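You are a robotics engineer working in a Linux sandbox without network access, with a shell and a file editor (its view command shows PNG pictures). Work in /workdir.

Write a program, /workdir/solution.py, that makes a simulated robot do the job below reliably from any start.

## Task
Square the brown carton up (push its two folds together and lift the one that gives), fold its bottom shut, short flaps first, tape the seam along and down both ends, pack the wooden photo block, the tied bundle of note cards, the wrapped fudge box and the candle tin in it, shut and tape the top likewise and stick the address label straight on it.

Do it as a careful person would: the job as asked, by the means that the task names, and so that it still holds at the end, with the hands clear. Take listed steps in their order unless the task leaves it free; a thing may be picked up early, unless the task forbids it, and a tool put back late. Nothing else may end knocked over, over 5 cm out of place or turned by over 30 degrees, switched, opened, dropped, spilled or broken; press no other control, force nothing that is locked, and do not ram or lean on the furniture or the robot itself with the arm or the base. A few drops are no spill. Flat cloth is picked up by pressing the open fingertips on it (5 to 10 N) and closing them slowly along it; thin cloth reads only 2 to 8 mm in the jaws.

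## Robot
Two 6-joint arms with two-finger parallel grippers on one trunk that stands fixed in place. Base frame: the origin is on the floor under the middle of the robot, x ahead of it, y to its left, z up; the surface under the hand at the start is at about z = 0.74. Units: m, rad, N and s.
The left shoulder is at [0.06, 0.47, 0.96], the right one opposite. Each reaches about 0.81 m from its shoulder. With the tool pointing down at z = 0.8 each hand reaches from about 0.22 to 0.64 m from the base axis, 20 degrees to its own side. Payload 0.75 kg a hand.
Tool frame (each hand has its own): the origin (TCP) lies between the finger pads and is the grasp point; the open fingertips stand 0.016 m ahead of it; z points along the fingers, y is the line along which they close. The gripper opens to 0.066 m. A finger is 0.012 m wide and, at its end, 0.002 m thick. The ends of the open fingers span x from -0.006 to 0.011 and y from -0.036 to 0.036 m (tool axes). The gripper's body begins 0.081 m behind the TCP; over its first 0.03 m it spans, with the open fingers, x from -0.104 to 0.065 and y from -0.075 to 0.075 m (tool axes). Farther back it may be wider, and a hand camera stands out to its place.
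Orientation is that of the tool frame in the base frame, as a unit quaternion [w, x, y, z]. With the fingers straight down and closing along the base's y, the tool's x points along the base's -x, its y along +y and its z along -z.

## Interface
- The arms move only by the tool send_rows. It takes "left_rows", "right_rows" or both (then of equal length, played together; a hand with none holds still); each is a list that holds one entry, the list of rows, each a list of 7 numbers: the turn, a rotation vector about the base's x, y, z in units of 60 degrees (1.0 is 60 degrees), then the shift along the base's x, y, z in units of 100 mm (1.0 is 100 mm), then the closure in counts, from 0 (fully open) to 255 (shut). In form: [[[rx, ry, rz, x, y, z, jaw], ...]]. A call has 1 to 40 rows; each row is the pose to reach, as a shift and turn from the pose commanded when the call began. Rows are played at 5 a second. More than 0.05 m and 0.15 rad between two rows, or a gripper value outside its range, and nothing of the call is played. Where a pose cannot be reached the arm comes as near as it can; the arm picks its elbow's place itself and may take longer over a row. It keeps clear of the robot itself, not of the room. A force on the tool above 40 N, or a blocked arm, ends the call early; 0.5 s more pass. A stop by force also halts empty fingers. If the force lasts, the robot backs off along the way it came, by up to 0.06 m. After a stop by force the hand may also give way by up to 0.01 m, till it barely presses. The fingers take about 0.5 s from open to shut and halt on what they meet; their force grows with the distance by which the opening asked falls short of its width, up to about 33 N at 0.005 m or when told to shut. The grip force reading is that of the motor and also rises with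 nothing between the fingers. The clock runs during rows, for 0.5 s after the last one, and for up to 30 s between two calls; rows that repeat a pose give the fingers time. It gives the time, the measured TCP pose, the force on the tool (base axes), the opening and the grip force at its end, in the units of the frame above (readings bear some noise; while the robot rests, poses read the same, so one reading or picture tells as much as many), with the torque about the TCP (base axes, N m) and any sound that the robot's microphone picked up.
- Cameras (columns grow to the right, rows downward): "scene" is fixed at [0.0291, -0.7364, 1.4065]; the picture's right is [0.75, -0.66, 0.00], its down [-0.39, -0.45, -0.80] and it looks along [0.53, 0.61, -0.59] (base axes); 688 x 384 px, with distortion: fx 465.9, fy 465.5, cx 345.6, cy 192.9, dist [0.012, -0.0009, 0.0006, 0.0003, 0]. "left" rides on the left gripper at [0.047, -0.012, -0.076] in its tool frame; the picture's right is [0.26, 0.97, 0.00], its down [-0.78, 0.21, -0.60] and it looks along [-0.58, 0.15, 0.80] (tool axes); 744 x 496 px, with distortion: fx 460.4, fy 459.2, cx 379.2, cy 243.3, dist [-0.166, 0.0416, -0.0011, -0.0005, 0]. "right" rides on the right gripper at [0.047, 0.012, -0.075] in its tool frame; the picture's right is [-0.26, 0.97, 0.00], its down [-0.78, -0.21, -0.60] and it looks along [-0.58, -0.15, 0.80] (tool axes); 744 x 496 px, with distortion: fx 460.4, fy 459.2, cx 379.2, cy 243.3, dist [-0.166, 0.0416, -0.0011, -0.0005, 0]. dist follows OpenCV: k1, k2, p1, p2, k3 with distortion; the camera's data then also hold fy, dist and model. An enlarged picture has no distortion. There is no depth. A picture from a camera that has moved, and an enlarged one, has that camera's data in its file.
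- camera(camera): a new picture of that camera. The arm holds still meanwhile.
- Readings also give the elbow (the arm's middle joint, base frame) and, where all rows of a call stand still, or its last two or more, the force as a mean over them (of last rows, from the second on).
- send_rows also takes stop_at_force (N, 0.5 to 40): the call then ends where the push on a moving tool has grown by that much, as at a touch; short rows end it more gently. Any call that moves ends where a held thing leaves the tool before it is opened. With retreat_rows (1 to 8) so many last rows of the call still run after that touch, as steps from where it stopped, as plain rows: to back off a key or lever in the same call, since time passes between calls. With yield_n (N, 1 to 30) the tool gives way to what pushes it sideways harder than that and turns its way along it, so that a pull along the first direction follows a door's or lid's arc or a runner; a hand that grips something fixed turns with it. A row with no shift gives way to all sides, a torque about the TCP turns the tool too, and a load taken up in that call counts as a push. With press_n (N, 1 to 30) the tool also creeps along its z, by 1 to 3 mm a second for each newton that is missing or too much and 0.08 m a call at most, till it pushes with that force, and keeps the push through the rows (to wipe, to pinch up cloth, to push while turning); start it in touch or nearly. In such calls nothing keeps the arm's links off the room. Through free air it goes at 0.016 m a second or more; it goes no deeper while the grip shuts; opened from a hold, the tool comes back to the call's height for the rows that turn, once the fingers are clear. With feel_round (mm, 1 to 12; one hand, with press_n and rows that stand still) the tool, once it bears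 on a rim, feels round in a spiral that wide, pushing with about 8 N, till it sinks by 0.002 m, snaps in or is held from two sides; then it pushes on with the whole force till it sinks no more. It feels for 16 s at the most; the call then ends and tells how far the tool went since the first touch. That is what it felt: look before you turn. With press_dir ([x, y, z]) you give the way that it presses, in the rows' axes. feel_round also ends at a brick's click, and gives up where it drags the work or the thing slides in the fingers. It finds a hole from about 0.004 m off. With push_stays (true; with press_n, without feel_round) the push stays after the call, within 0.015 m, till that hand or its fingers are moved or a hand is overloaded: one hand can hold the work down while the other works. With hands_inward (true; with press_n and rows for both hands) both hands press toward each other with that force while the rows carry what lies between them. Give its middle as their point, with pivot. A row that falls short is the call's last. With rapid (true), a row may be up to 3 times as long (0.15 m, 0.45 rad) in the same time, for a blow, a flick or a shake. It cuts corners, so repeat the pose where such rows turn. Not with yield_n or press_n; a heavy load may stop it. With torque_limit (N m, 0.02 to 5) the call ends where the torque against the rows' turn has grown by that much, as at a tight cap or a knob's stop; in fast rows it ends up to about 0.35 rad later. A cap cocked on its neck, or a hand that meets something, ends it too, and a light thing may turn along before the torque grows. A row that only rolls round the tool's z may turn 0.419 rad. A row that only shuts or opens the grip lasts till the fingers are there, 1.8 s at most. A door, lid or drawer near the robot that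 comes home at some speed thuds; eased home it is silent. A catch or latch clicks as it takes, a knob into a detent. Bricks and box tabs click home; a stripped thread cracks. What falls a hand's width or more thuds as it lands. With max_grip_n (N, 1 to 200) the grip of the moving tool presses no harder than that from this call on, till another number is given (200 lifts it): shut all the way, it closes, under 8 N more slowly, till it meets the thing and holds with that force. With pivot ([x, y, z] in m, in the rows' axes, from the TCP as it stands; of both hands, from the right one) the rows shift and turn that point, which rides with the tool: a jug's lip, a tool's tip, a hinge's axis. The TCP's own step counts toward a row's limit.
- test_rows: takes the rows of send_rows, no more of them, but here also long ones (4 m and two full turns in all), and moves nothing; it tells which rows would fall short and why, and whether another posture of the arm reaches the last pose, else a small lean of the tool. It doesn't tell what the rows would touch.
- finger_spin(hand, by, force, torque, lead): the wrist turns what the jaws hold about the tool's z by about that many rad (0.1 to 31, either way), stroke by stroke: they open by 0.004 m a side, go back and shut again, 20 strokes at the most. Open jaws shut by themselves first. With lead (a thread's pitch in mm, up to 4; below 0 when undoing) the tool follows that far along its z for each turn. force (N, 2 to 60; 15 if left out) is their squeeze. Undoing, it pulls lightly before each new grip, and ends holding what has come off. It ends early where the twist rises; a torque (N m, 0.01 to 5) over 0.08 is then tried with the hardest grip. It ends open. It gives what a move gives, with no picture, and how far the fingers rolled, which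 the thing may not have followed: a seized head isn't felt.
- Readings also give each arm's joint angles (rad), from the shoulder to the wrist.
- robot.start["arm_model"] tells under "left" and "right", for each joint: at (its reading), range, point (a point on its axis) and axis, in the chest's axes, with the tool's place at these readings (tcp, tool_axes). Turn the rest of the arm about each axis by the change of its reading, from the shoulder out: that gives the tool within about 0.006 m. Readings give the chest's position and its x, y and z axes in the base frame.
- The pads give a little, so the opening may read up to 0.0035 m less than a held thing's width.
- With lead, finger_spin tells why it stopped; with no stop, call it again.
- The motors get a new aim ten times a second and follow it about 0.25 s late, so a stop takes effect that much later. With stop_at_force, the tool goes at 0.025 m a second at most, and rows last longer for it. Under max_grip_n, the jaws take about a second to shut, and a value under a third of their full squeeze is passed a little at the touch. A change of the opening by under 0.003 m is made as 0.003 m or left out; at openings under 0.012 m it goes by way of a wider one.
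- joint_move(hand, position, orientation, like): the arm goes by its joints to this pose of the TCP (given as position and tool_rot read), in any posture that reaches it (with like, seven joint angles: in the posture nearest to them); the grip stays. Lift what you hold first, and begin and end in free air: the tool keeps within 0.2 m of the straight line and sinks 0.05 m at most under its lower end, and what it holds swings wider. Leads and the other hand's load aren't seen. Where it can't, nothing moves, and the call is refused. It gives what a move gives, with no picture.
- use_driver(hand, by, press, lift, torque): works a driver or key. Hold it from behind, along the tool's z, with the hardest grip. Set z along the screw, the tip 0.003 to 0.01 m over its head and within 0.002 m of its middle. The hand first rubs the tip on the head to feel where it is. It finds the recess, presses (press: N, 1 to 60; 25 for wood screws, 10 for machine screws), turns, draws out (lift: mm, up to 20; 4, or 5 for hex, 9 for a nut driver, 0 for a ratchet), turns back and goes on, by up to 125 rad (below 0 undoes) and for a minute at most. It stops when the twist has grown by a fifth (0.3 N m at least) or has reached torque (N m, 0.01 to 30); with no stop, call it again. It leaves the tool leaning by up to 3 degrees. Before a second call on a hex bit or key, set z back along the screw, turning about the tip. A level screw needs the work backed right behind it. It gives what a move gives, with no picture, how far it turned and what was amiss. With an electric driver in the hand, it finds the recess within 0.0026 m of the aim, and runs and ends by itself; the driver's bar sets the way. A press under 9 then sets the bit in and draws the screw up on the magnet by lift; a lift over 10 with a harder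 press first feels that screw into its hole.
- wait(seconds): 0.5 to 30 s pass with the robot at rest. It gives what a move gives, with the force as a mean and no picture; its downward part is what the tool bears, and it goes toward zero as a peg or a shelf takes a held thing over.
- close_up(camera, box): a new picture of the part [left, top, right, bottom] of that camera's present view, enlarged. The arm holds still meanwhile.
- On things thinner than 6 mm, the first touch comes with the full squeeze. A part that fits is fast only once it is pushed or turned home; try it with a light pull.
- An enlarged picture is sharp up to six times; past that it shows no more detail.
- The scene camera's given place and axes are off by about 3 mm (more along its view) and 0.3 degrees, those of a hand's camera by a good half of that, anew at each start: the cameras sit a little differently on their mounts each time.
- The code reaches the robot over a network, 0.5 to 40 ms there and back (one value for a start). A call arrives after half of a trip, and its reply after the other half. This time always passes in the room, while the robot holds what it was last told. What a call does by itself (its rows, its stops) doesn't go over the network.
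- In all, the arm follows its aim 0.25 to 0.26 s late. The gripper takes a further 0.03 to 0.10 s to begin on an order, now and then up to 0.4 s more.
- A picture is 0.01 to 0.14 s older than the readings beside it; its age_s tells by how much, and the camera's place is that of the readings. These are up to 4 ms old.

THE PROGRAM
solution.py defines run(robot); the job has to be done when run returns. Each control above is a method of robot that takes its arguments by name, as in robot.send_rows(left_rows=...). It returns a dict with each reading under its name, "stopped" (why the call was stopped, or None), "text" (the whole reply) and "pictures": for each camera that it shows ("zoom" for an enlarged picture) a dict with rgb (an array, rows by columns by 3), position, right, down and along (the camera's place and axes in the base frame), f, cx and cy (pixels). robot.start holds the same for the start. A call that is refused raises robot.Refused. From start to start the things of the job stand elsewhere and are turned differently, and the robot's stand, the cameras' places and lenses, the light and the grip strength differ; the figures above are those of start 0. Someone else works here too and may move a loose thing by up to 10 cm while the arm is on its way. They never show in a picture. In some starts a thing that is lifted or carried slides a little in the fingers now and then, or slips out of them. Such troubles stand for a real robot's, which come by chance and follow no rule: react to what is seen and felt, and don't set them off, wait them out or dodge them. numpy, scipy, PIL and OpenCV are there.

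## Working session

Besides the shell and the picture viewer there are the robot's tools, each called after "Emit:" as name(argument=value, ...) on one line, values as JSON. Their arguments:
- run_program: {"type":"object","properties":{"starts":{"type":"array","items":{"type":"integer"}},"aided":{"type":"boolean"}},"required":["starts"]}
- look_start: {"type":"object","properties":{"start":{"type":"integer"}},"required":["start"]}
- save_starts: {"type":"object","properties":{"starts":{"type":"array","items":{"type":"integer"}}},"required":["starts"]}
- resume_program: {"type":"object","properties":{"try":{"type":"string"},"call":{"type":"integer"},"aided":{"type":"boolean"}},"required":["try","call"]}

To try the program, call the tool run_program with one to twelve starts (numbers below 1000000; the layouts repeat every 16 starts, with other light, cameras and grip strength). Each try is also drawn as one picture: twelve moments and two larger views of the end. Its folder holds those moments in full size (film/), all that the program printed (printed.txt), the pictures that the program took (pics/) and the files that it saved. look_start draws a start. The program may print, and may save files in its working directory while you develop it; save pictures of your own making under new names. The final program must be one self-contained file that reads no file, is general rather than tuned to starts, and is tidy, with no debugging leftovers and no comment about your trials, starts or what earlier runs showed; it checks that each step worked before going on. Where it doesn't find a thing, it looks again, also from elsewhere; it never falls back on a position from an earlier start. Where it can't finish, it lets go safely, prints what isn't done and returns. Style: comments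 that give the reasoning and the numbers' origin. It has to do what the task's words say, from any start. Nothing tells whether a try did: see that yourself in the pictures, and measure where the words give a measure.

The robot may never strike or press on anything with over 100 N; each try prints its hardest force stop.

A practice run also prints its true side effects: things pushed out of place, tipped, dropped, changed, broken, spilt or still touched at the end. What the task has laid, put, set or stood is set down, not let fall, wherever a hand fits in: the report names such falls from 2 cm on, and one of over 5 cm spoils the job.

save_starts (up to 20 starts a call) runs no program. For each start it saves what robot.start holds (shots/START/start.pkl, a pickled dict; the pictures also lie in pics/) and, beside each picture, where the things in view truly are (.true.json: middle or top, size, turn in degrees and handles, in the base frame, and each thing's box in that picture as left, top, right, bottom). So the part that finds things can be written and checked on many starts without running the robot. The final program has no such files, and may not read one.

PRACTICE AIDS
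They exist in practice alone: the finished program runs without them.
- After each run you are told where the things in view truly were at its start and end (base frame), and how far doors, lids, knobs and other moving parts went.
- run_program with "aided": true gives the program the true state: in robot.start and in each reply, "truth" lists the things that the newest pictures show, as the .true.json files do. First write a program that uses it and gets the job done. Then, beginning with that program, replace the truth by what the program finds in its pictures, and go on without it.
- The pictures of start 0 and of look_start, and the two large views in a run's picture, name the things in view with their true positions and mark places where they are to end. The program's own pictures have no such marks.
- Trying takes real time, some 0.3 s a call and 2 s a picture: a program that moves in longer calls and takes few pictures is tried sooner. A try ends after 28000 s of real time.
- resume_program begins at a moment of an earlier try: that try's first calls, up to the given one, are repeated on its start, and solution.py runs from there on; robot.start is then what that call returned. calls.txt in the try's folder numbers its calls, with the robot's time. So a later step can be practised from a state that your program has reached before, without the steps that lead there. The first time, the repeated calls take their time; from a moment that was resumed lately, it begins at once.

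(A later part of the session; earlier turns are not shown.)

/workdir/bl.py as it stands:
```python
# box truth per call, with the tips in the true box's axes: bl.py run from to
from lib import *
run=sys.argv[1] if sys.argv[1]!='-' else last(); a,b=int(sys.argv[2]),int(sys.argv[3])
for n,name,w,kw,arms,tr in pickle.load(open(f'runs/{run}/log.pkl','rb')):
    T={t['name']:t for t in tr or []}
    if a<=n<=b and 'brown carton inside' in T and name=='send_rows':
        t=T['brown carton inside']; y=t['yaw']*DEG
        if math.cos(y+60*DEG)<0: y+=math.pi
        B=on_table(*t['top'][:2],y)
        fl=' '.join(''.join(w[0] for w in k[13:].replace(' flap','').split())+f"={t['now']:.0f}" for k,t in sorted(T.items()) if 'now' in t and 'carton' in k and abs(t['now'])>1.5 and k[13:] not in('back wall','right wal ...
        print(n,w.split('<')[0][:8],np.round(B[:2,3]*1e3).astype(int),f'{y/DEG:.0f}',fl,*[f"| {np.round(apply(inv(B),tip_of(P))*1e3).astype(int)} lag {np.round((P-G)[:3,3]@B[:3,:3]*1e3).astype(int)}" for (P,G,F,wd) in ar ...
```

```bash
cd /workdir; cat src/a_base.py src/d_arm.py
```

```text
import collections
import contextlib
import functools
import itertools
import math

import numpy as np
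import cv2
from scipy.linalg import block_diag
from scipy.sparse.csgraph import shortest_path
from scipy.spatial import cKDTree
from scipy.spatial.transform import Rotation

X, Y, Z = np.eye(3)
DEG = math.pi / 180
SIDES = ("left", "right")
TABLE = 0.74
OPEN, SHUT = 0.066, 0.0  # openings of the jaws


class Failed(Exception):
    """A step did not work out."""


class Moved(Failed):
    """A thing isn't where it was, so the step has to be planned anew."""


class NoRoom(Failed):
    """No plan was found, so trying again is of no use."""


def vec(*a):
    return np.array(a, float)


def unit(v):
    v = np.asarray(v, float)
    return v / (np.linalg.norm(v) + 1e-12)


def rot(axis, angle=None):
    """Rotation matrix from an axis and angle, or from a rotation vector."""
    v = np.asarray(axis, float) if angle is None else unit(axis) * angle
    return cv2.Rodrigues(v.reshape(3, 1).copy())[0]


def rot_x(a):
    c, s = math.cos(a), math.sin(a)
    return np.array([[1, 0, 0], [0, c, -s], [0, s, c]])


def rot_y(a):
    c, s = math.cos(a), math.sin(a)
    return np.array([[c, 0, s], [0, 1, 0], [-s, 0, c]])


def rot_z(a):
    c, s = math.cos(a), math.sin(a)
    return np.array([[c, -s, 0], [s, c, 0], [0, 0, 1]])


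def rotvec(R):
    return Rotation.from_matrix(R).as_rotvec()


def pose(p=(0, 0, 0), R=None):
    T = np.eye(4)
    T[:3, 3] = p
    if R is not None:
        T[:3, :3] = R
    return T


def inv(T):
    return pose(-T[:3, :3].T @ T[:3, 3], T[:3, :3].T)


def apply(T, p):
    return np.asarray(p, float) @ T[:3, :3].T + T[:3, 3]


def shifted(T, d):
    return pose(T[:3, 3] + d, T[:3, :3])


def turned(T, axis, angle, about):
    """The pose T after a turn about a line through the point `about`."""
    R = rot(axis, angle)
    return pose(about + R @ (T[:3, 3] - about), R @ T[:3, :3])


def aim(z, y):
    """Tool axes with the fingers along z, closing as nearly along y as that allows."""
    z = unit(z)
    x = unit(cross(y, z))
    return np.column_stack([x, cross(z, x), z])


def blend(A, B, s):
    R = rot(rotvec(B[:3, :3] @ A[:3, :3].T) * s) @ A[:3, :3]
    return pose(A[:3, 3] + s * (B[:3, 3] - A[:3, 3]), R)


def gap(A, B):
    """Distance and angle between two poses."""
    return np.linalg.norm(B[:3, 3] - A[:3, 3]), np.linalg.norm(rotvec(B[:3, :3] @ A[:3, :3].T))


def line(A, B, step=0.025, turn=0.1):
    """Poses from A (left out) to B in even steps."""
    d, a = gap(A, B)
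    n = max(1, math.ceil(d / step), math.ceil(a / turn))
    return [blend(A, B, (i + 1) / n) for i in range(n)]


def wrap(a, period=2 * math.pi):
    return (a + period / 2) % period - period / 2


def cross(a, b):
    return vec(a[1] * b[2] - a[2] * b[1], a[2] * b[0] - a[0] * b[2], a[0] * b[1] - a[1] * b[0])


def heading(a):
    return vec(math.cos(a), math.sin(a), 0)


# A soft joint comes to rest short of its aim: by its friction (rad, against the way it last moved) and by its
# share of the weight (rad per N m). Both are this arm type's figures, from commanded against read angles.
FRICTION_LAG = vec(4.3, 11.0, 9.3, 3.5, 2.7, 5.5) * 1e-3
WEIGHT_LAG = vec(0.0, 2.0, 2.1, 12.0, 7.7, 0.0) * 1e-3
SOFTNESS = vec(13.5, 4.0, 4.5, 13.0, 6.0, 50.0) * 1e-3  # rad per N m that a joint gives under a push


def at_tip(p, R):
    """The tool pose that puts the fingertips at p."""
    return pose(p - R[:, 2] * TIP, R)


def tip_of(T):
    return T[:3, 3] + T[:3, 2] * TIP


def hand_at(p, toward_x, toward_y, closing):
    """The fingertips at p, pointing down, with the hand leaning toward x and y by these angles (degrees)."""
    return at_tip(vec(*p), aim(-vec(math.tan(toward_x * DEG), math.tan(toward_y * DEG), 1), closing))


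def joint_gap(a, b):
    """The length of a move by the joints; the first three carry the hand farther."""
    return np.abs((b - a) * vec(1.6, 1.6, 1.6, 1, 1, 1)).max(-1)


def joint_line(a, b, step=0.12):
    """Joint angles from a (left out) to b, by default in steps that fit a row each."""
    return np.linspace(a, b, max(1, math.ceil(joint_gap(a, b) / step)) + 1)[1:]


def quaternion(R):
    x, y, z, w = Rotation.from_matrix(R).as_quat()
    return [float(w), float(x), float(y), float(z)]


class Arm:
    """One arm. `read` and `cmd` are in the motors' terms; `pose` and `goal` are true poses in the room."""

    def __init__(self, side, start):
        self.side = side
        self.motors, self.chain = (Chain(start["arm_model"][side], np.array(start["chest position"]), side)
                                   for _ in range(2))  # as the readings have it, and as it truly stands
        self.offset = np.zeros(6)  # true minus read joint angles, found by calibration
        self.way = np.zeros(6)  # -1..1: the way each joint last moved
        self.trim = np.zeros(6)  # what settling has added to the command
        self.carry()
        self.push, self.push_at = np.zeros(3), vec(0, 0, TIP)  # the force that the tool is to exert, and where
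        self.jaw = OPEN
        self.astray = True  # the robot's commanded pose is known only roughly; at the start the arm has sagged from it
        self.take(start)
        self.mount = inv(self.read) @ View(start["pictures"][side]).T
        self.rest()

    def take(self, reply):
        s = self.side
        w, x, y, z = reply[s + "_tool_rot"]
        self.read = pose(reply[s + "_position"], Rotation.from_quat([x, y, z, w]).as_matrix())
        joints = np.delete(np.array(reply[s + "_joint angles"]), 2) * self.chain.sign
        self.flip = joints[4] < 0
        q = self.motors.ik(self.read, self.flip)
        self.q_read = joints if q is None or np.abs(q - joints).max() > 0.02 else q
        self.force = np.array(reply[s + "_contact_force"])
        self.torque = np.array(reply[s + "_ft_torque"])
        self.width = reply[s + "_gripper_width"]

    @property
    def q(self):
        return self.q_read + self.offset

    @property
    def pose(self):
        return self.chain.fk(self.q)

    @property
    def tip(self):
        return tip_of(self.pose)

    @property
    def lag(self):
        """How far the tool is from where it was sent."""
        return self.pose[:3, 3] - self.goal[:3, 3]

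    def rest(self):
        """The commanded pose is the measured one, as after a stop."""
        self.cmd, self.goal, self.q_goal = self.read.copy(), self.pose, self.q
        self.way, self.trim = np.zeros(6), np.zeros(6)

    def ease(self, T, flip=False):
        """How far the joints stay from their limits at this pose (rad); below 0 it is out of reach."""
        q = self.chain.ik(T, flip)
        return -1.0 if q is None else min(self.chain.margin(q - self.offset), abs(q[4]) - 0.15)

    def skin(self, q, width):
        """Points on the hand, on what it holds and round the forearm, which is about 0.07 m thick."""
        elbow, wrist, T, axes = self.chain.links(q)
        forearm = np.linspace(wrist, elbow, 7)[:, None] + 0.038 * np.array([-Z, axes[1], -axes[1]])
        return np.r_[apply(T, np.r_[HAND_SKIN, finger_skin(width), self.held]), forearm.reshape(-1, 3)]

    @property
    def solids(self):
        elbow, wrist, T, _ = self.chain.links(self.q)
        back, half, thick = np.transpose(FINGER)
        fingers = [block(-np.interp(b, back, half), np.interp(b, back, half),
                         *sorted(side * (self.width / 2 + vec(0, np.interp(b, back, thick)))), TIP - b, TIP - b + 0.023)
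                   for b in (0.023, 0.046, 0.069, 0.092) for side in (-1, 1)]
        return put(HAND + fingers, T) + [rod(wrist, elbow, 0.04), rod(elbow, self.chain.shoulder, 0.045)]

    def carry(self, thing=None, grasp=np.eye(4), load=0.0):
        """Note what the hand holds, the tool's pose in that thing's axes, and its mass."""
        self.thing, self.grasp, self.load = thing, grasp, load
        parts = put(thing.parts, inv(grasp)) if thing else []
        self.held = np.concatenate([part.skin(0.03) for part in parts] or [np.zeros((0, 3))])
        self.load_at = self.held.mean(0) if thing else np.zeros(3)

    def command(self, T):
        """The motor angles to ask for so that the tool comes to rest at the true pose T."""
        q = self.chain.ik(T, self.flip)
        if q is None or self.chain.margin(q - self.offset) < -0.1:
            raise Failed(f"the {self.side} arm can't reach {np.round(T[:3, 3], 3)}")
        self.way = np.clip(self.way + (q - self.q_goal) / 0.003, -1, 1)
        self.trim *= np.exp(-np.abs(q - self.q_goal) / 0.1)
        self.goal, self.q_goal = T, q
        sag = WEIGHT_LAG * self.chain.weight_torques(q, self.load, self.load_at)
        give = SOFTNESS * self.chain.push_torques(q, self.push, self.push_at)
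        q = q - self.offset - sag + give + FRICTION_LAG * self.way + self.trim
        return np.clip(q, self.chain.low + 0.01, self.chain.high - 0.01)


class Rig:
    """The robot: both arms, moved by true poses, and the cameras."""

    def __init__(self, robot):
        self.robot = robot
        self.left, self.right = self.arms = [Arm(side, robot.start) for side in SIDES]
        self.heard = ""  # the text of the last reply

    def call(self, name, **args):
        reply = getattr(self.robot, name)(**args)
        self.heard = reply["text"]
        if "left_position" in reply:
            for arm in self.arms:
                arm.take(reply)
        return reply

    def play(self, paths, jaws=None, pushes=None, **options):
        """Move arms along lists of true poses, together; `jaws` gives new openings, `pushes` a push for each pose."""
        count = max(len(p) for p in paths.values())
        jaws = {arm: (jaws or {}).get(arm, arm.jaw) for arm in paths}
        steps = []
        last = {arm: arm.cmd for arm in paths}
        for i in range(count):
            for arm in pushes or ():
                arm.push = pushes[arm][i]
            to = {arm: arm.motors.fk(arm.command(p[min(i, len(p) - 1)])) for arm, p in paths.items()}
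            # A row may be 0.05 m and 0.15 rad long.
            n = max(len(line(last[arm], to[arm], 0.048, 0.145)) for arm in paths)
            steps += [{arm: blend(last[arm], to[arm], (k + 1) / n) for arm in paths} for k in range(n)]
            last = to
        for i in range(0, len(steps), 40):
            args = {}
            for arm in paths:
                rows = [np.r_[rotvec(s[arm][:3, :3] @ arm.cmd[:3, :3].T) / (60 * DEG),
                              (s[arm][:3, 3] - arm.cmd[:3, 3]) * 10, round(255 * (1 - jaws[arm] / OPEN))].tolist()
                        for s in steps[i:i + 40]]
                args[arm.side + "_rows"] = [rows]
            reply = self.call("send_rows", **args, **options)
            for arm in paths:
                arm.cmd, arm.jaw = steps[i:i + 40][-1][arm], jaws[arm]
            self.check(reply, paths)

    def check(self, reply, moved):
        if reply["stopped"] and "now the measured one" in reply["text"]:
            for arm in self.arms:
                arm.rest()
        elif reply["stopped"] or "out of reach" in reply["text"]:
            for arm in moved:
                arm.rest()
                arm.astray = True
        else:
            return
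        raise Failed(f"a move ended early: {reply['stopped'] or 'out of reach'}")

    def go(self, arm, *poses, step=0.025, turn=0.1, jaw=None, **options):
        """Straight lines through the poses."""
        path = []
        for T in poses:
            path += line(path[-1] if path else arm.goal, T, step, turn)
        self.play({arm: path}, None if jaw is None else {arm: jaw}, **options)

    def both(self, left, right, step=0.025, turn=0.1, jaws=None, **options):
        goals = dict(zip(self.arms, (left, right)))
        n = max(len(line(arm.goal, T, step, turn)) for arm, T in goals.items())
        self.play({arm: [blend(arm.goal, T, (i + 1) / n) for i in range(n)] for arm, T in goals.items()},
                  jaws, **options)

    def shift(self, arm, d, **options):
        self.go(arm, shifted(arm.goal, d), **options)

    def grip(self, arm, jaw, **options):
        self.play({arm: [arm.goal]}, {arm: jaw}, **options)

    def swing(self, arm, T):
        """Through free air by the joints, which keeps off the wrist's singular line."""
        q = arm.chain.ik(T, arm.flip)
        if q is None:
            raise Failed(f"the {arm.side} arm can't reach {np.round(T[:3, 3], 3)}")
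        self.play({arm: [arm.chain.fk(p) for p in joint_line(arm.q_goal, q)]})

    def jump(self, arm, q):
        """A short joint_move. It can bend the wrist the other way, and it sets the commanded pose anew."""
        before, arm.flip = arm.flip, q[4] < 0
        try:
            asked = arm.command(arm.chain.fk(q))
        finally:
            arm.flip = before
        arm.cmd, arm.astray = arm.motors.fk(asked), False
        like = np.insert(asked * arm.chain.sign, 2, 0).tolist()
        self.check(self.call("joint_move", hand=arm.side, position=arm.cmd[:3, 3].tolist(),
                             orientation=quaternion(arm.cmd[:3, :3]), like=like), [arm])

    def regain(self):
        """Make sure that the commanded poses are known."""
        for arm in self.arms:
            if arm.astray:
                self.jump(arm, arm.q - vec(0, 0.05, 0, 0, 0, 0))

    def settle(self, *arms, within=0.0015, tries=2):
        """In free air: trim the command until the readings say that the tool is at its goal."""
        for _ in range(tries):
            off = [arm for arm in arms if np.linalg.norm(arm.lag) > within]
            if not off:
                return
            for arm in off:
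                miss = np.clip(arm.q_goal - arm.q, -0.04, 0.04)
                # A joint that must turn back has to cross its friction band first.
                back = (miss * arm.way < 0) & (np.abs(miss) > 0.002)
                arm.trim += np.where(miss * arm.way < 0, 0, 0.8 * miss)
                arm.way = np.where(back, 0.8 * np.sign(miss), arm.way)
            self.play({arm: [arm.goal] for arm in off})

    def look(self, source):
        """A picture from an arm's camera or, with None, from the scene camera; a hand's has its true pose."""
        name = source.side if source else "scene"
        return self.placed(View(self.call("camera", camera=name)["pictures"][name]), source)

    def zoom(self, source, box):
        reply = self.call("close_up", camera=source.side if source else "scene", box=[int(b) for b in box])
        return self.placed(View(reply["pictures"]["zoom"]), source)

    def placed(self, view, source):
        view.arm = source
        if source:
            view.q_read, view.width = source.q_read.copy(), source.width
            view.T = source.pose @ source.mount
        return view
```

```bash
cd /workdir; cat src/h_bench.py src/i_carry.py
```

```text
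GAP = 0.025  # what a travelling arm keeps clear: for the tracking error, cut corners and the models' roughness
EASE = 0.15  # rad from the joint limits; the command lies up to 0.1 rad beyond the pose under a push
TRUNK = [block(-0.23, 0.18, -0.62, 0.62, 0.6, 0.82), block(-0.25, -0.12, -0.06, 0.06, 0, 1.6)]  # the arms' deck, the mast

Hand = collections.namedtuple("Hand", "arm T width flip", defaults=(SHUT, False))


def gate(flip):
    """Joint angles high up, ahead of the shoulder, at which the wrist can change the way it is bent."""
    return vec(0, -0.4, 1.7, 0, -0.35 if flip else 0.35, 0)


class Sweep:
    """The room that a step takes with these hands and solids, and how well the arms reach their poses."""

    def __init__(self, hands, solids=()):
        self.hands, self.solids = list(hands), list(solids)

    def __add__(self, other):
        return Sweep(self.hands + other.hands, self.solids + other.solids)

    def points(self):
        return np.concatenate([h.arm.skin(h.arm.chain.ik(h.T, h.flip), h.width) for h in self.hands] +
                              [solid.skin(0.025) for solid in self.solids])

    @property
    def low(self):
        """The points at which a ware would be in the way; the tallest is 0.035 m high."""
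        return self.points[self.points[:, 2] < TABLE + 0.047]

    def merit(self, solids, gap=GAP, ease=EASE):
        """1 with reach and room to spare, below 0 without."""
        merit = 1.0
        for h in self.hands:
            merit = min(merit, h.arm.ease(h.T, h.flip) / ease)
            if merit < 0:
                return merit
        return min(merit, clearance(self.points, solids, gap) / gap)


def choose(options, merit, what):
    """Of the pairs (cost, option), the option whose merit exceeds its cost by most."""
    best, top = None, -math.inf
    for cost, option in sorted(options, key=lambda pair: pair[0]):
        if 1 - cost <= top:
            break
        value = merit(option)
        if value > 0 and value - cost > top:
            best, top = option, value - cost
    if best is None:
        raise NoRoom(f"there is no room or reach for {what}")
    return best


def shortest_way(arm, nodes, clear):
    """From the first of the joint angles `nodes` to the second. Only the legs of the best way so far are tested."""
    places = np.array([arm.chain.fk(q)[:3, 3] for q in nodes])
    cost = 0.1 + joint_gap(nodes[:, None], nodes) + 3 * np.linalg.norm(places[:, None] - places, axis=2)
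    passed = set()
    for _ in range(600):
        toward = shortest_path(cost, indices=1, return_predecessors=True)[1]
        if toward[0] < 0:
            break
        way = [0]
        while way[-1] != 1:
            way.append(toward[way[-1]])
        for leg in zip(way, way[1:]):
            if leg not in passed and not all(map(clear, joint_line(*nodes[list(leg)], 0.06))):
                cost[leg] = cost[leg[::-1]] = math.inf
                break
            passed.add(leg)
        else:
            return nodes[way[1:]]


class Bench(Rig):
    """The robot with what it knows of the table."""

    def __init__(self, robot):
        super().__init__(robot)
        self.wares, self.flat, self.gun, self.label = wares(), flat_carton(), tape_gun(), address_label()
        self.box = None
        self.front = self.edge = None  # x of the table's front edge, y of its left one
        self.table, self.backdrop = block(0.2, 1.2, -1.3, 0.5, 0.5, TABLE), []
        self.grey = {}  # the table's colour in each hand's camera
        self.spots = {}  # where the carton is to be for each step
        self.wanted = np.zeros((0, 3))  # low points that later steps will sweep

    def other(self, arm):
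        return self.right if arm is self.left else self.left

    def solids(self, things):
        return [solid for thing in things if thing and thing.place is not None for solid in thing.solids]

    def fixtures(self, *but):
        """What has to stay where it is."""
        return TRUNK + self.backdrop + self.solids(t for t in (self.gun, self.label) if t not in but)

    def things(self, *but):
        """All that stands on the table."""
        return self.fixtures(*but) + self.solids(t for t in self.wares + [self.flat, self.box] if t not in but)

    def room(self, arm):
        return self.things() + [self.table] + self.other(arm).solids

    def route(self, arm, start, end):
        """Joint angles, from start (left out) to end, between which straight joint moves keep clear of the room."""
        solids, width = self.room(arm), max(arm.jaw, round(arm.width, 3))
        ends = [(arm.chain.fk(q), clearance(arm.skin(q, width), solids, GAP)) for q in (start, end)]

        def clear(q):
            # Where an end lies nearer than GAP to something, the way has only to gain room from there.
            p = arm.chain.fk(q)[:3, 3]
            need = min(GAP, *(room + gain * np.linalg.norm(p - T[:3, 3]) for T, room in ends)) - 0.003
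            return clearance(arm.skin(q, width), solids, GAP) >= need

        vias = [arm.chain.ik(PARK[arm.side]), gate(start[4] < 0)]
        for gain, turns in ((0.15, [0]), (0.08, [90, 180, 270]), (0.03, [45, 135, 225, 315])):
            for q, (T, _) in zip((start, end), ends):
                back = unit((arm.chain.shoulder - T[:3, 3]) * vec(1, 1, 0))
                ways = [far * rot_z(turn * DEG) @ back for turn in turns for far in (0.025, 0.08)]
                if turns == [0]:
                    ways += [0 * Z, -0.06 * T[:3, 2]]
                    vias += [q - vec(0, lift, 0, 0, 0, 0) for lift in (0.2, 0.5)]
                vias += [arm.chain.ik(shifted(T, Z * up + way), q[4] < 0) for up in (0.01, 0.04, 0.1, 0.2) for way in ways]
            nodes = [start, end] + [q for q in vias if arm.chain.margin(q) > 0.05 and q[4] * start[4] > 0 and clear(q)]
            way = shortest_way(arm, np.array(nodes), clear)
            if way is not None:
                return way
        raise NoRoom(f"the {arm.side} arm finds no free way")

    def travel(self, arm, T, flip=False, jaw=None):
        """Through free air to the pose T."""
        end = arm.chain.ik(T, flip)
        if end is None:
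            raise Failed(f"the {arm.side} arm can't reach {np.round(T[:3, 3], 3)}")
        if flip != arm.flip:
            self.travel(arm, arm.chain.fk(gate(arm.flip)), arm.flip)
            self.jump(arm, gate(flip))
        for q in self.route(arm, arm.q_goal, end):
            self.swing(arm, arm.chain.fk(q))
        if jaw is not None and jaw != arm.jaw:
            self.grip(arm, jaw)

    def park(self, *arms):
        for arm in arms or self.arms:
            if gap(arm.goal, PARK[arm.side])[0] > 0.01:
                self.travel(arm, PARK[arm.side], jaw=OPEN)

    def picture(self, arm, subject):
        """A picture from where the hand is, with all that may hide the subject."""
        return Picture(self.look(arm), self.grey[arm.side], self.other(arm).solids + self.things(subject)[len(TRUNK):])

    def view(self, arms, subject, target, way, distance):
        """A picture of the target from about this direction and distance, by the arm that does it best."""
        spokes = aim(way, X + Y)
        options = [(off / 90 + abs(far - 1) + abs(roll) / 900 + 0.2 * k, (arm, eye, roll * DEG))
                   for k, arm in enumerate(arms) for far in (1, 0.85, 1.2) for roll in range(-120, 121, 40)
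                   for off in (0, 12, 25, 40) for turn in range(0, 360 if off else 1, 45)
                   for eye in [target + far * distance * spokes @ rot_z(turn * DEG) @ rot_y(off * DEG) @ Z]]
        rooms = {arm: self.room(arm) for arm in arms}
        near = target + ring(0, 0, 0.2 * distance, 0, 8)

        def merit(option):
            arm, eye, roll = option
            hidden = np.any([solid.hides(eye, near) for solid in self.other(arm).solids], axis=0).mean()
            return Sweep([Hand(arm, eye_pose(arm, eye, target, roll), OPEN)]).merit(rooms[arm], 0.035) - hidden

        arm, eye, roll = choose(options, merit, f"a look at the {subject.name}")
        self.travel(arm, eye_pose(arm, eye, target, roll), jaw=OPEN)
        return self.picture(arm, subject)

    def nearer_first(self, point):
        return sorted((arm for arm in self.arms if not arm.thing),
                      key=lambda arm: np.linalg.norm(point - arm.chain.shoulder))

    def seek(self, thing):
        """Look for a thing that isn't where it was, from one new place after another."""
        middle, pictures = apply(thing.T, thing.parts[0].T[:3, 3]), []
        for k, aside in enumerate([(0, 0), (0, 0.1), (0, -0.1), (0.08, 0), (-0.08, 0)]):
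            target = middle + vec(*aside, 0)
            pictures.append(self.view(self.nearer_first(target), thing, target, vec(-0.3, 3 * aside[1], 1), 0.36))
            reach = 0.14 + 0.04 * k
            if thing.find(pictures, thing.place[:2] - reach, thing.place[:2] + reach):
                return
        raise Failed(f"the {thing.name} can't be found")

    def confirm(self, thing, *pictures):
        """Take the thing's exact place from the pictures. If it has moved, find it and have the step begin anew."""
        before = thing.T
        if not thing.check(pictures, thing.place):
            if not thing.find(pictures, thing.place[:2] - 0.05, thing.place[:2] + 0.05):
                self.seek(thing)
            raise Moved(f"the {thing.name} keeps moving")
        if gap(before, thing.T)[0] > 0.012:
            raise Moved(f"the {thing.name} keeps moving")

    def see_box(self, within=0.02, loose=(), arms=None):
        """Fit the box to a picture from either side, and to more if these don't show it."""
        box, pictures = self.box, []
        middle = apply(box.T, Z * box.rim)
        for k, way in enumerate([(-0.5, -0.5, 1), (-0.4, 0.6, 1), (-0.8, 0, 1), (0, 0, 1)]):
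            able = arms or self.nearer_first(middle + 2 * Y * way[1])
            pictures.append(self.view(able, box, middle, vec(*way), 0.36 if k < 2 else 0.42))
            if k and box.find(pictures, within if k == 1 else 0.12, loose):
                return pictures
        raise Failed("the box can't be made out")

    def feel(self, arm, way, most=0.03):
        """Go on in small steps until the fingers meet something: the tool then stays 3 mm behind its goal."""
        free = arm.lag @ way
        for _ in range(round(most / 0.0025)):
            self.shift(arm, 0.0025 * way)
            if free - arm.lag @ way > 0.003:
                return
        raise Failed(f"the {arm.side} hand doesn't meet what it feels for")

    def hold(self, arm, thing, grasp, load):
        """From now on the thing rides with the hand."""
        arm.carry(thing, grasp, load)
        arm.held_width, thing.place = arm.width, None

    def check_grip(self, arm):
        if arm.width < arm.held_width - 0.008:
            raise Failed(f"the {arm.thing.name} has slipped from the fingers")

    def release(self, arm, jaw):
        arm.thing.place = place_of(arm.goal @ inv(arm.grasp))
        arm.carry()
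        self.grip(arm, jaw, max_grip_n=200)

    def attempt(self, action, *args, tries=3):
        """Do an action that begins with a look, and do it again if it goes wrong."""
        while True:
            try:
                return action(self, *args)
            except Failed as why:
                tries -= 0.4 if isinstance(why, Moved) else 1
                if tries <= 0 or isinstance(why, NoRoom):
                    raise
                self.recover(why)

    def recover(self, why):
        """Stop pushing, and make sure that the commanded poses are known again."""
        for arm in self.arms:
            arm.push, arm.push_at = np.zeros(3), vec(0, 0, TIP)
        self.regain()


# Camera places as for the calibration, in a row over the table.
SURVEY_EYES = {"left": [(0.36, 0.33, 1.17, 0), (0.36, 0.2, 1.17, 0), (0.36, 0.07, 1.17, 0)],
               "right": [(0.36, -0.12, 1.2, 0), (0.36, -0.3, 1.2, 10), (0.36, -0.48, 1.2, -20), (0.36, -0.64, 1.2, 0)]}


def survey(bench):
    """Calibrate the arms and find the table and all the things."""
    slanted, steep = calibrate(bench), []
    for moved in ((0, 0, 0, 0), (-0.04, 0, -0.05, 20), (0.04, 0, -0.08, -20)):
        eyes = {side: np.add(places, moved) for side, places in SURVEY_EYES.items()}
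        steep += tour(bench, eyes, lambda eye: vec(eye[0] + 0.05, eye[1], TABLE))
        bench.grey = {arm.side: table_grey([view for view in steep if view.arm is arm]) for arm in bench.arms}
        above, aside = ([Picture(view, bench.grey[view.arm.side]) for view in views] for views in (steep, slanted))
        missing = find_things(bench, above, above + aside)
        if not missing:
            return
    raise Failed(f"the {missing} can't be found")


def find_things(bench, above, around):
    """Returns the name of something that the pictures don't show, if there is any."""
    front, clear = straight_edge(above, 0.18, 0.36, (-0.55, 0.12), 0)
    edge, also = straight_edge(around, 0.05, 0.55, (front + 0.02, front + 0.35), 1)
    back, too = straight_edge(around, front + 0.3, front + 0.5, (edge - 0.68, edge - 0.38), 0)
    if min(clear, also, too) < 0.2:
        return "table's edge"
    # The leaflet, 0.42 m wide, stands on the line `back` and leans away by 36 degrees. Other things stand behind it.
    leaflet = block(-0.012, 0.03, -0.25, 0.25, 0, 0.33).moved(pose((back, edge - 0.525, TABLE), rot_y(36 * DEG)))
    bench.front, bench.edge = front, edge
    bench.backdrop = [leaflet, block(back + 0.06, 1.2, -1.3, 0.6, TABLE, TABLE + 0.2)]
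    areas = [(ware, above, (front, -0.25), (back, edge)) for ware in bench.wares]
    areas += [(bench.flat, above, (front + 0.05, -0.45), (back - 0.08, 0.05)),
              (bench.gun, above, (front + 0.22, -0.85), (back + 0.08, -0.28)),
              (bench.label, around, (front + 0.22, -0.2), (back + 0.04, edge - 0.05))]
    missing = [thing.name for thing, *area in areas if thing.place is None and not thing.find(*area)]
    return missing and missing[0]


def touch_table(bench):
    """The cameras leave the height open by some 4 mm; each hand feels the table to settle it."""
    for arm in bench.arms:
        side = 1 if arm is bench.left else -1
        options = [(abs(x - 0.38) + abs(y - side * 0.1) + lean / 100, hand_at((x, y, TABLE), 0, side * lean, closing))
                   for x in np.arange(bench.front + 0.03, 0.55, 0.02) for y in np.arange(-0.6, bench.edge - 0.03, 0.02)
                   for lean in (0, 12) for closing in (Y, side * X)]
        T = choose(options, lambda T: Sweep([Hand(arm, T)]).merit(bench.things()), "feeling the table")
        bench.travel(arm, shifted(T, 0.05 * Z), jaw=SHUT)
        bench.go(arm, shifted(T, 0.013 * Z), step=0.012)
        bench.feel(arm, -Z)
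        arm.chain.shoulder[2] += TABLE - arm.tip[2]
        arm.goal = arm.chain.fk(arm.q_goal)
        bench.shift(arm, 0.06 * Z)
        bench.park(arm)


PEEK = pose((0.045, 0, -0.1))  # from a grasp to where the camera sees the thing clear of the fingers


def grasps(ware):
    """Pairs (cost, tool pose in the ware's axes) for taking it across its narrow side, by its upper part."""
    return [(abs(lean) / 100 + abs(side) / 25, at_tip(Z * ware.grip_level, R))
            for turn in range(0, 360, 30 if ware.round else 180) for lean in range(-24, 25, 8) for side in (-7, 0, 7)
            for R in [rot_z(turn * DEG) @ aim(-Z, X) @ rot_y(lean * DEG) @ rot_x(side * DEG)]]


def grasp_merit(bench, arm, ware, T):
    """The fingers must keep off what is to stay in place, but may brush a loose neighbour."""
    sweep = Sweep(Hand(arm, P, ware.width + 0.012) for P in (T, shifted(T, 0.035 * Z), T @ PEEK))
    loose = bench.solids(t for t in bench.wares + [bench.flat] if t is not ware)
    merit = sweep.merit(bench.fixtures() + bench.solids([bench.box]), 0.012)
    return merit if merit <= 0 else min(merit, (clearance(sweep.points, loose) + 0.003) / 0.01)


def holds_on(bench, ware):
    """Each arm's best few ways to take a ware where it lies: pairs (cost, (arm, grasp))."""
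    holds = []
    for arm in bench.arms:
        rated = [(cost, grasp_merit(bench, arm, ware, ware.T @ G), G) for cost, G in grasps(ware)]
        holds += sorted(((cost + 1 - merit, (arm, G)) for cost, merit, G in rated if merit > 0), key=lambda p: p[0])[:10]
    return holds


def pick_up(bench, arm, ware, G):
    bench.park(bench.other(arm))
    bench.travel(arm, ware.T @ G @ PEEK, jaw=OPEN)
    bench.confirm(ware, bench.picture(arm, ware))
    T = ware.T @ G
    bench.go(arm, shifted(T, 0.03 * Z), jaw=ware.width + 0.012)
    bench.settle(arm)
    bench.go(arm, T, step=0.01)
    if arm.lag[2] < 0.005:
        bench.grip(arm, SHUT, max_grip_n=12)  # 5 times the heaviest ware's need, and too little to dent a box
    if not -0.006 < arm.width - ware.width < 0.004:
        bench.grip(arm, ware.width + 0.012)
        bench.shift(arm, 0.05 * Z)
        raise Failed(f"the fingers miss the {ware.name}")
    bench.hold(arm, ware, G, 0.08)
    bench.shift(arm, 0.03 * Z, step=0.015)


def put_down(bench, arm, T):
    """Lower the held ware to the tool pose T, let go and rise."""
    ware = arm.thing
    bench.go(arm, shifted(T, 0.012 * Z), step=0.015)
    bench.settle(arm)
    bench.go(arm, T, step=0.005)
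    bench.check_grip(arm)
    if arm.lag[2] > 0.01:
        raise Failed(f"the {ware.name} comes down on something")
    bench.release(arm, ware.width + 0.008)
    bench.shift(arm, 0.035 * Z, step=0.012)


def move_ware(bench, ware, places, use=lambda place: 1):
    """Take a ware to the best of the pairs (cost, place); use(place) tells how well a place serves."""
    options = [(a + b, (*hold, place)) for a, hold in holds_on(bench, ware) for b, place in places]

    def merit(option):
        arm, G, place = option
        value = grasp_merit(bench, arm, ware, on_table(*place) @ G)
        return value if value <= 0 else min(value, use(place))

    arm, G, place = choose(options, merit, f"moving the {ware.name}")
    pick_up(bench, arm, ware, G)
    T = on_table(*place) @ G
    bench.travel(arm, shifted(T, 0.03 * Z))
    put_down(bench, arm, T)


def free_places(bench, ware, busy, cost):
    """The best places, by cost(places), for a ware: on the table, off the points `busy` and with room for fingers."""
    places = np.stack(np.meshgrid(np.arange(bench.front + 0.03, 0.62, 0.012), np.arange(-0.3, bench.edge - 0.03, 0.012),
                                  np.arange(0, 180, 45) * DEG), -1).reshape(-1, 3)
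    body, bays = (spread_out(part.skin(0.02), places) for part in (ware.parts[0], ware.bay))

    def room(points, solids):
        flat = points.reshape(-1, 3)
        return np.min([solid.distance(flat) for solid in solids], axis=0).reshape(len(places), -1).min(1)

    def off(points):
        return cKDTree(np.r_[points[:, :2], [[9, 9]]]).query(body[..., :2])[0].min(1)

    others = [other for other in bench.wares if other is not ware and other.place is not None]
    loose = bench.solids(others + [bench.flat, bench.box])
    inside = np.minimum(body[..., 0].min(1) - bench.front, bench.edge - body[..., 1].max(1))
    free = (inside > 0.008) & (off(busy) > 0.016) & (room(body, loose) > 0.008) & (room(body, bench.fixtures()) > 0.02)
    hemmed = room(body, [other.bay.moved(other.T) for other in others] + TRUNK) < 0
    costs = cost(places) + 0.3 * (off(bench.wanted) < 0.02) + 0.3 * (room(bays, loose) < 0) + 0.3 * hemmed
    best = np.flatnonzero(free)[np.argsort(costs[free])]
    # Neighbouring places are alike, so beyond the first few only every fifth is kept.
    return [(costs[i], places[i]) for i in np.r_[best[:20], best[20:300:5]]]


def move_aside(bench, ware, busy):
    """Off the points `busy`, and to the left where there is room."""
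    if clearance(busy, ware.solids) < 0.01:
        move_ware(bench, ware, free_places(bench, ware, busy, lambda p: 0.5 * (bench.edge - p[:, 1])))


def clear_table(bench):
    """The wares are easiest to get at while the carton lies flat, so they go now where no step will meet them."""
    for ware in sorted(bench.wares, key=lambda ware: -ware.place[1]):
        with contextlib.suppress(NoRoom):
            bench.attempt(move_aside, ware, bench.wanted)


def make_room(bench, sweep):
    """Move the wares that are in the way of a step aside."""
    for _ in range(10):
        blocking = [ware for ware in bench.wares if ware.place is not None and clearance(sweep.low, ware.solids) < 0.01]
        if not blocking:
            return
        costs = {ware: min([cost for cost, _ in holds_on(bench, ware)], default=9) for ware in blocking}
        bench.attempt(move_aside, min(blocking, key=lambda ware: costs[ware] - 3 * ware.place[1]), sweep.low)
    raise Failed("the wares stay in the way")


def plan_shove(bench, thing, place, holds):
    """Plan to slide a thing to a place with one of the holds: pairs (cost, hands in the thing's axes).

    Gives the hands and the stations on the way, and clears that way.
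    """
    A, B = thing.T, on_table(*place)
    aside = [shifted(A, d) for d in (0.04 * Y, -0.04 * Y, -0.04 * X)]
    vias = [[], [pose(B[:3, 3], A[:3, :3])], [pose(A[:3, 3], B[:3, :3])]] + [[via] for via in aside]

    def sweep(option):
        hands, stations = option
        way = [A] + [F for a, b in zip([A] + stations, stations) for F in line(a, b, 0.03, 0.15)]
        return Sweep((hand._replace(T=F @ hand.T) for F in way for hand in hands),
                     (part.moved(F) for F in way[1:] for part in thing.parts))

    fixtures = [solid.grown(-0.004) for solid in bench.fixtures()]  # the carton may lie right beside them at first
    options = [(cost + 0.05 * len(via), (hands, via + [B])) for cost, hands in holds for via in vias]
    option = choose(options, lambda option: sweep(option).merit(fixtures, 0.015), f"moving the {thing.name}")
    make_room(bench, sweep(option))
    return option


def shove(bench, thing, hands, stations):
    """The hands have hold of the thing; slide it through the stations."""
    way = [F for a, b in zip([thing.T] + stations, stations) for F in line(a, b, 0.012, 0.06)]
    bench.play({hand.arm: [F @ hand.T for F in way] for hand in hands})
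    bench.settle(*(hand.arm for hand in hands), within=0.004, tries=1)
    thing.place = place_of(way[-1])


def is_at(thing, place, slack=1.0):
    distance, angle = gap(thing.T, on_table(*place))
    return distance < 0.012 * slack and angle < 5 * DEG * slack
```

```bash
cd /workdir; export OMP_NUM_THREADS=1; tail -20 runs/075_start11/out.txt; python bl.py 075_start11 290 340; ls runs/075_start11/ runs/075_start11/film; cat lib.py
```

```text
[225]   saw tape gun [ 0.639 -0.396 15.788] sup 0.93 col 2.57 err [ 0.7 -2.2] -0.2 @confirm<take_gun<tape_once
[232]   right holds tape gun w=0.023
[240]   saw box [ 0.385 -0.063] [-48.  88.  87.  90.  53.  53.] sup 0.91 err [3.8 1.1] -0.3 | bb=52 fb=52 lb=89 lw=88 rb=88 @find<see_box<lay_tape
[246] ! ['heard: rip'] @ roll_tape<lay_tape
[269] ! ['heard: snap'] @ roll_tape<lay_tape
[289]   saw box [ 0.388 -0.068] [-47.  88.  90.  90.  90.  90.] sup 0.71 err [4.3 1. ] 0.7 | bb=90 fb=90 lb=90 lw=88 rb=90 @find<see_box<check_tape
[295] spy  [  0.384  -0.069 -48.   ] bb=90 fb=90 lb=90 lw=88 rb=90
   tape_seam done, cpu 5
== mark 8 call 295 t 753
[309]   NOT box [ 0.39  -0.022] [-92.  88.  90.  90.  90.  90.] sup 0.27 err [69.  -5.1] -0.4 | bb=90 fb=90 lb=90 lw=88 rb=90 @find<see_box<slide_box
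[311]   saw box [ 0.322 -0.019] [-93.  88.  90.  90.  90.  90.] sup 0.63 err [ 1.4 -2.2] -0.7 | bb=90 fb=90 lb=90 lw=88 rb=90 @find<see_box<slide_box
[311] RETRY: the box doesn't follow the hands
[325]   NOT box [ 0.382 -0.021] [-91.  88.  90.  90.  90.  90.] sup 0.27 err [64.3 -1.4] -2.3 | bb=90 fb=90 lb=90 lw=88 rb=90 @find<see_box<slide_box
[327]   NOT box [ 0.321 -0.022] [-89.  88.  90.  90.  90.  90.] sup 0.57 err [ 2.7 -2.1] 0.0 | bb=90 fb=90 lb=90 lw=88 rb=90 @find<see_box<slide_box
[329]   saw box [ 0.32  -0.022] [-89.  88.  90.  90.  90.  90.] sup 0.60 err [ 2.3 -1.9] 0.1 | bb=90 fb=90 lb=90 lw=88 rb=90 @find<see_box<slide_box
[329] RETRY: the box doesn't follow the hands
[343]   NOT box [ 0.38  -0.021] [-92.  88.  90.  90.  90.  90.] sup 0.28 err [62.5 -1.5] -2.7 | bb=90 fb=90 lb=90 lw=88 rb=90 @find<see_box<slide_box
[345]   NOT box [ 0.377 -0.021] [-90.  88.  90.  90.  90.  90.] sup 0.25 err [58.5 -1.3] -1.3 | bb=90 fb=90 lb=90 lw=88 rb=90 @find<see_box<slide_box
[347]   saw box [ 0.319 -0.022] [-89.  88.  90.  90.  90.  90.] sup 0.64 err [ 1.1 -2. ] 0.1 | bb=90 fb=90 lb=90 lw=88 rb=90 @find<see_box<slide_box
[347] FAILED Failed("the box doesn't follow the hands") ['turn_over:1956', 'attempt:1409', 'slide_box:1932']
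290 view [384 -69] -48 bb=90 fb=90 lb=90 lw=88 rb=90 | [-247  -32  272] lag [-1 -2 -1] | [   6 -129  386] lag [0 0 0]
292 view [384 -69] -48 bb=90 fb=90 lb=90 lw=88 rb=90 | [-248  -31  272] lag [-1 -1 -1] | [138 -38 221] lag [-115  -11  -40]
293 view [384 -69] -48 bb=90 fb=90 lb=90 lw=88 rb=90 | [-248  -31  272] lag [-2 -1 -1] | [250 -23 273] lag [0 0 1]
296 clamp_en [384 -69] -48 bb=90 fb=90 lb=90 lw=88 rb=90 | [-137    1  183] lag [-1 -1 -1] | [250 -23 274] lag [1 0 2]
297 clamp_en [384 -69] -48 bb=90 fb=90 lb=90 lw=88 rb=90 | [-136    1  184] lag [ 1 -1 -1] | [141   7 184] lag [ 0  1 -1]
298 clamp_en [384 -69] -48 bb=90 fb=90 lb=90 lw=88 rb=90 | [-132    2  144] lag [-1  0 -1] | [137   6 145] lag [2 0 1]
299 clamp_en [384 -69] -48 bb=90 fb=90 lb=90 lw=88 rb=90 | [-106    1  143] lag [ 0 -1 -2] | [110   5 143] lag [ 0  0 -2]
300 clamp_en [384 -69] -46 bb=90 fb=90 lb=90 lw=88 rb=90 | [-104    6  142] lag [-3  0 -3] | [108   1 142] lag [ 2 -1 -3]
301 shove [321 -12] -92 bb=90 fb=90 lb=90 lw=88 rb=90 | [-107   77  147] lag [-9 11  2] | [107  66 141] lag [-2 -7 -4]
302 settle [322 -12] -93 bb=90 fb=90 lb=90 lw=88 rb=90 | [-107   74  147] lag [-8 11  2] | [106  67 142] lag [-2 -6 -3]
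303 let_go_o [321 -17] -92 bb=90 fb=90 lb=90 lw=88 rb=90 | [-107   65  143] lag [-2 -1 -2] | [107  74 144] lag [ 1  1 -1]
304 let_go_o [321 -17] -92 bb=90 fb=90 lb=90 lw=88 rb=90 | [-138   62  144] lag [ 0 -2 -1] | [139  74 143] lag [ 0  0 -2]
305 let_go_o [321 -17] -92 bb=90 fb=90 lb=90 lw=88 rb=90 | [-139   63  206] lag [-1 -1  1] | [139  74 204] lag [ 0  0 -1]
306 view [321 -17] -92 bb=90 fb=90 lb=90 lw=88 rb=90 | [-138   64  208] lag [0 0 4] | [102 -20 387] lag [1 0 2]
308 view [321 -17] -92 bb=90 fb=90 lb=90 lw=88 rb=90 | [-124   -3  382] lag [0 0 0] | [101 -21 387] lag [ 1 -1  1]
310 view [321 -17] -92 bb=90 fb=90 lb=90 lw=88 rb=90 | [-124   -4  382] lag [0 0 0] | [   7 -115  422] lag [ 1  0 -2]
312 clamp_en [321 -17] -92 bb=90 fb=90 lb=90 lw=88 rb=90 | [-136    2  184] lag [ 1 -1 -1] | [   6 -116  423] lag [ 0 -1 -2]
313 clamp_en [321 -17] -92 bb=90 fb=90 lb=90 lw=88 rb=90 | [-135    3  185] lag [2 0 0] | [141  -1 194] lag [ 0 -1 -1]
314 clamp_en [321 -17] -92 bb=90 fb=90 lb=90 lw=88 rb=90 | [-135    3  185] lag [2 0 0] | [141  -2 184] lag [ 0 -1 -1]
315 clamp_en [321 -17] -92 bb=90 fb=90 lb=90 lw=88 rb=90 | [-130    1  144] lag [ 2 -2 -1] | [138   0 145] lag [2 0 0]
316 clamp_en [320 -19] -92 bb=90 fb=90 lb=90 lw=88 rb=90 | [-107    2  144] lag [ 0 -2 -1] | [108   1 144] lag [ 0 -1 -1]
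317 clamp_en [319 -20] -91 bb=90 fb=90 lb=90 lw=88 rb=90 | [-106    7  143] lag [-1  0 -2] | [105   0 141] lag [ 3 -1 -3]
318 shove [319 -20] -89 bb=90 fb=90 lb=90 lw=88 rb=90 | [-104   70  142] lag [-2 -2 -2] | [107  67 143] lag [ 2 -2 -2]
319 let_go_o [318 -20] -89 bb=90 fb=90 lb=90 lw=88 rb=90 | [-105   73  142] lag [-1 -1 -3] | [107  69 143] lag [ 0 -1 -2]
320 let_go_o [318 -20] -89 bb=90 fb=90 lb=90 lw=88 rb=90 | [-136   73  145] lag [ 1 -1  0] | [139  69 143] lag [-1 -1 -1]
321 let_go_o [318 -20] -89 bb=90 fb=90 lb=90 lw=88 rb=90 | [-138   74  204] lag [-1  0 -1] | [140  69 204] lag [ 0  0 -1]
322 view [318 -20] -89 bb=90 fb=90 lb=90 lw=88 rb=90 | [-137   76  207] lag [0 1 2] | [ 98 -21 386] lag [2 1 0]
324 view [318 -20] -89 bb=90 fb=90 lb=90 lw=88 rb=90 | [-127    5  381] lag [ 0 -1  0] | [ 99 -22 385] lag [ 2  0 -1]
326 view [318 -20] -89 bb=90 fb=90 lb=90 lw=88 rb=90 | [-127    5  381] lag [ 0 -1  0] | [  -3 -113  422] lag [ 0 -1 -2]
328 view [318 -20] -89 bb=90 fb=90 lb=90 lw=88 rb=90 | [-127    5  381] lag [-1 -1 -1] | [ 40  41 478] lag [ 0  1 -1]
330 clamp_en [318 -20] -89 bb=90 fb=90 lb=90 lw=88 rb=90 | [-137    0  183] lag [ 0 -2 -1] | [ 41  40 483] lag [0 0 3]
331 clamp_en [318 -20] -89 bb=90 fb=90 lb=90 lw=88 rb=90 | [-137    0  182] lag [-1 -2 -3] | [140   2 185] lag [0 0 1]
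332 clamp_en [318 -20] -89 bb=90 fb=90 lb=90 lw=88 rb=90 | [-133    1  145] lag [-1 -1  0] | [138   3 144] lag [ 2  0 -1]
333 clamp_en [319 -20] -89 bb=90 fb=90 lb=90 lw=88 rb=90 | [-107    0  145] lag [-1 -1  0] | [111   2 144] lag [ 2  1 -1]
334 clamp_en [317 -22] -87 bb=90 fb=90 lb=90 lw=88 rb=90 | [-106    6  143] lag [-2 -1 -2] | [106   0 143] lag [ 2  0 -2]
335 shove [316 -19] -88 bb=90 fb=90 lb=90 lw=88 rb=90 | [-103   74  144] lag [-3 -3 -1] | [108  68 142] lag [ 1 -2 -3]
336 settle [317 -20] -88 bb=90 fb=90 lb=90 lw=88 rb=90 | [-103   77  143] lag [-2  1 -1] | [107  68 142] lag [ 1 -1 -3]
337 let_go_o [318 -20] -89 bb=90 fb=90 lb=90 lw=88 rb=90 | [-104   75  142] lag [ 0  1 -2] | [107  69 141] lag [ 0 -1 -3]
338 let_go_o [318 -20] -89 bb=90 fb=90 lb=90 lw=88 rb=90 | [-137   73  142] lag [ 0 -1 -3] | [139  69 144] lag [-1  0 -1]
339 let_go_o [318 -20] -89 bb=90 fb=90 lb=90 lw=88 rb=90 | [-138   74  204] lag [-1  0 -1] | [140  69 205] lag [ 0 -1  0]
340 view [318 -20] -89 bb=90 fb=90 lb=90 lw=88 rb=90 | [-138   76  206] lag [-1  1  2] | [ 97 -22 385] lag [0 0 0]
runs/075_start11/:
calls.txt
film
film.png
log.pkl
marks
out.txt
pics
printed.txt
solution.py
views

runs/075_start11/film:
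00_417s.png
01_440s.png
02_496s.png
03_524s.png
04_561s.png
05_591s.png
06_662s.png
07_700s.png
08_753s.png
09_793s.png
10_885s.png
11_897s.png
import json,pickle,glob,os,sys,time
from PIL import Image
for _f in sorted(glob.glob('/workdir/src/[a-w]_*.py')): exec(compile(open(_f).read(),_f,'exec'))
np.set_printoptions(suppress=True,precision=4,linewidth=200)
def load(path):
    j=json.load(open(path.replace('.png','.json'))); j['rgb']=np.array(Image.open(path).convert('RGB')); return View(j)
def save(a,f='/workdir/v/m.png'): Image.fromarray(a).save(f)
class FakeRobot:
    def __init__(s,start): s.start=start
def fake_rig(n=0): return Rig(FakeRobot(pickle.load(open(f'/workdir/shots/{n}/start.pkl','rb'))))
def tile(ims,cols,w=None,f='/workdir/v/m.png'):
    if w: ims=[cv2.resize(i,(w,int(i.shape[0]*w/i.shape[1])),interpolation=cv2.INTER_AREA) for i in ims]
    H=max(i.shape[0] for i in ims);W=max(i.shape[1] for i in ims); M=np.zeros((H*((len(ims)+cols-1)//cols),W*cols,3),np.uint8)
    for k,i in enumerate(ims): M[(k//cols)*H:(k//cols)*H+i.shape[0],(k%cols)*W:(k%cols)*W+i.shape[1]]=i if i.ndim==3 else i[...,None]
    save(M,f)
def views(run,rig=None):
    out=[]
    for f in sorted(glob.glob(f'/workdir/runs/{run}/views/*.pkl')):
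        v=View.__new__(View); v.__dict__.update(pickle.load(open(f,'rb'))); v.rgb=cv2.imdecode(v.rgb,1); v.n=int(os.path.basename(f)[:4]); v.side=v.arm
        if v.arm:
            a=type('A',(),{})(); a.mount=v.mount; a.side=v.arm; v.arm=a
        out.append(v)
    return out
def last(): return sorted(os.listdir('/workdir/runs'))[-1]
def ortho(v,F,u0,u1,v0,v1,res=0.0005,grid=0.01):
    us=np.arange(u0,u1,res); vs=np.arange(v1,v0,-res)
    P=apply(F,np.stack(np.broadcast_arrays(us[None,:],vs[:,None],0.0),-1)); uv=v.project(P).astype(np.float32)
    im=cv2.remap(v.rgb,uv[...,0],uv[...,1],cv2.INTER_CUBIC)
    if grid:
        for a in np.arange(math.ceil(u0/grid),u1/grid):
            for b in np.arange(math.ceil(v0/grid),v1/grid):
                big=a%5==0 and b%5==0; c=(int(round((a*grid-u0)/res)),int(round((v1-b*grid)/res))); cv2.circle(im,c,2 if big else 1,(0,255,0) if big else (0,255,255),-1)
                if big: cv2.putText(im,f'{a*grid*1000:.0f},{b*grid*1000:.0f}',(c[0]+2,c[1]-3),0,0.33,(0,255,0))
    return im
def overlay(v,parts,col=(0,255,0),im=None):
    im=v.rgb.copy() if im is None else im; eye=v.T[:3,3]
    for k,p in enumerate(parts):
        e=apply(p.T,p.edges(eye,0.006))
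        if not len(e): continue
        keep=np.ones(len(e),bool)
        for j,q in enumerate(parts):
            if j!=k: keep&=~q.grown(-0.0005).hides(eye,e.mean(1))
        for a,b in v.project(e[keep]):
            if max(abs(a).max(),abs(b).max())<5000: cv2.line(im,tuple((a*16).astype(int)),tuple(((a+b)*8).astype(int)),col,1,cv2.LINE_AA,4)
    return im
def mark(run,k):
    class U(pickle.Unpickler):
        def persistent_load(s,n): return globals()[n]
    d=Bench.__new__(Bench); d.__dict__.update(U(open(f'/workdir/runs/{run}/marks/{k}.pkl','rb')).load())
    if d.box and not hasattr(d.box,'taped'): d.box.taped=False
    return d
```

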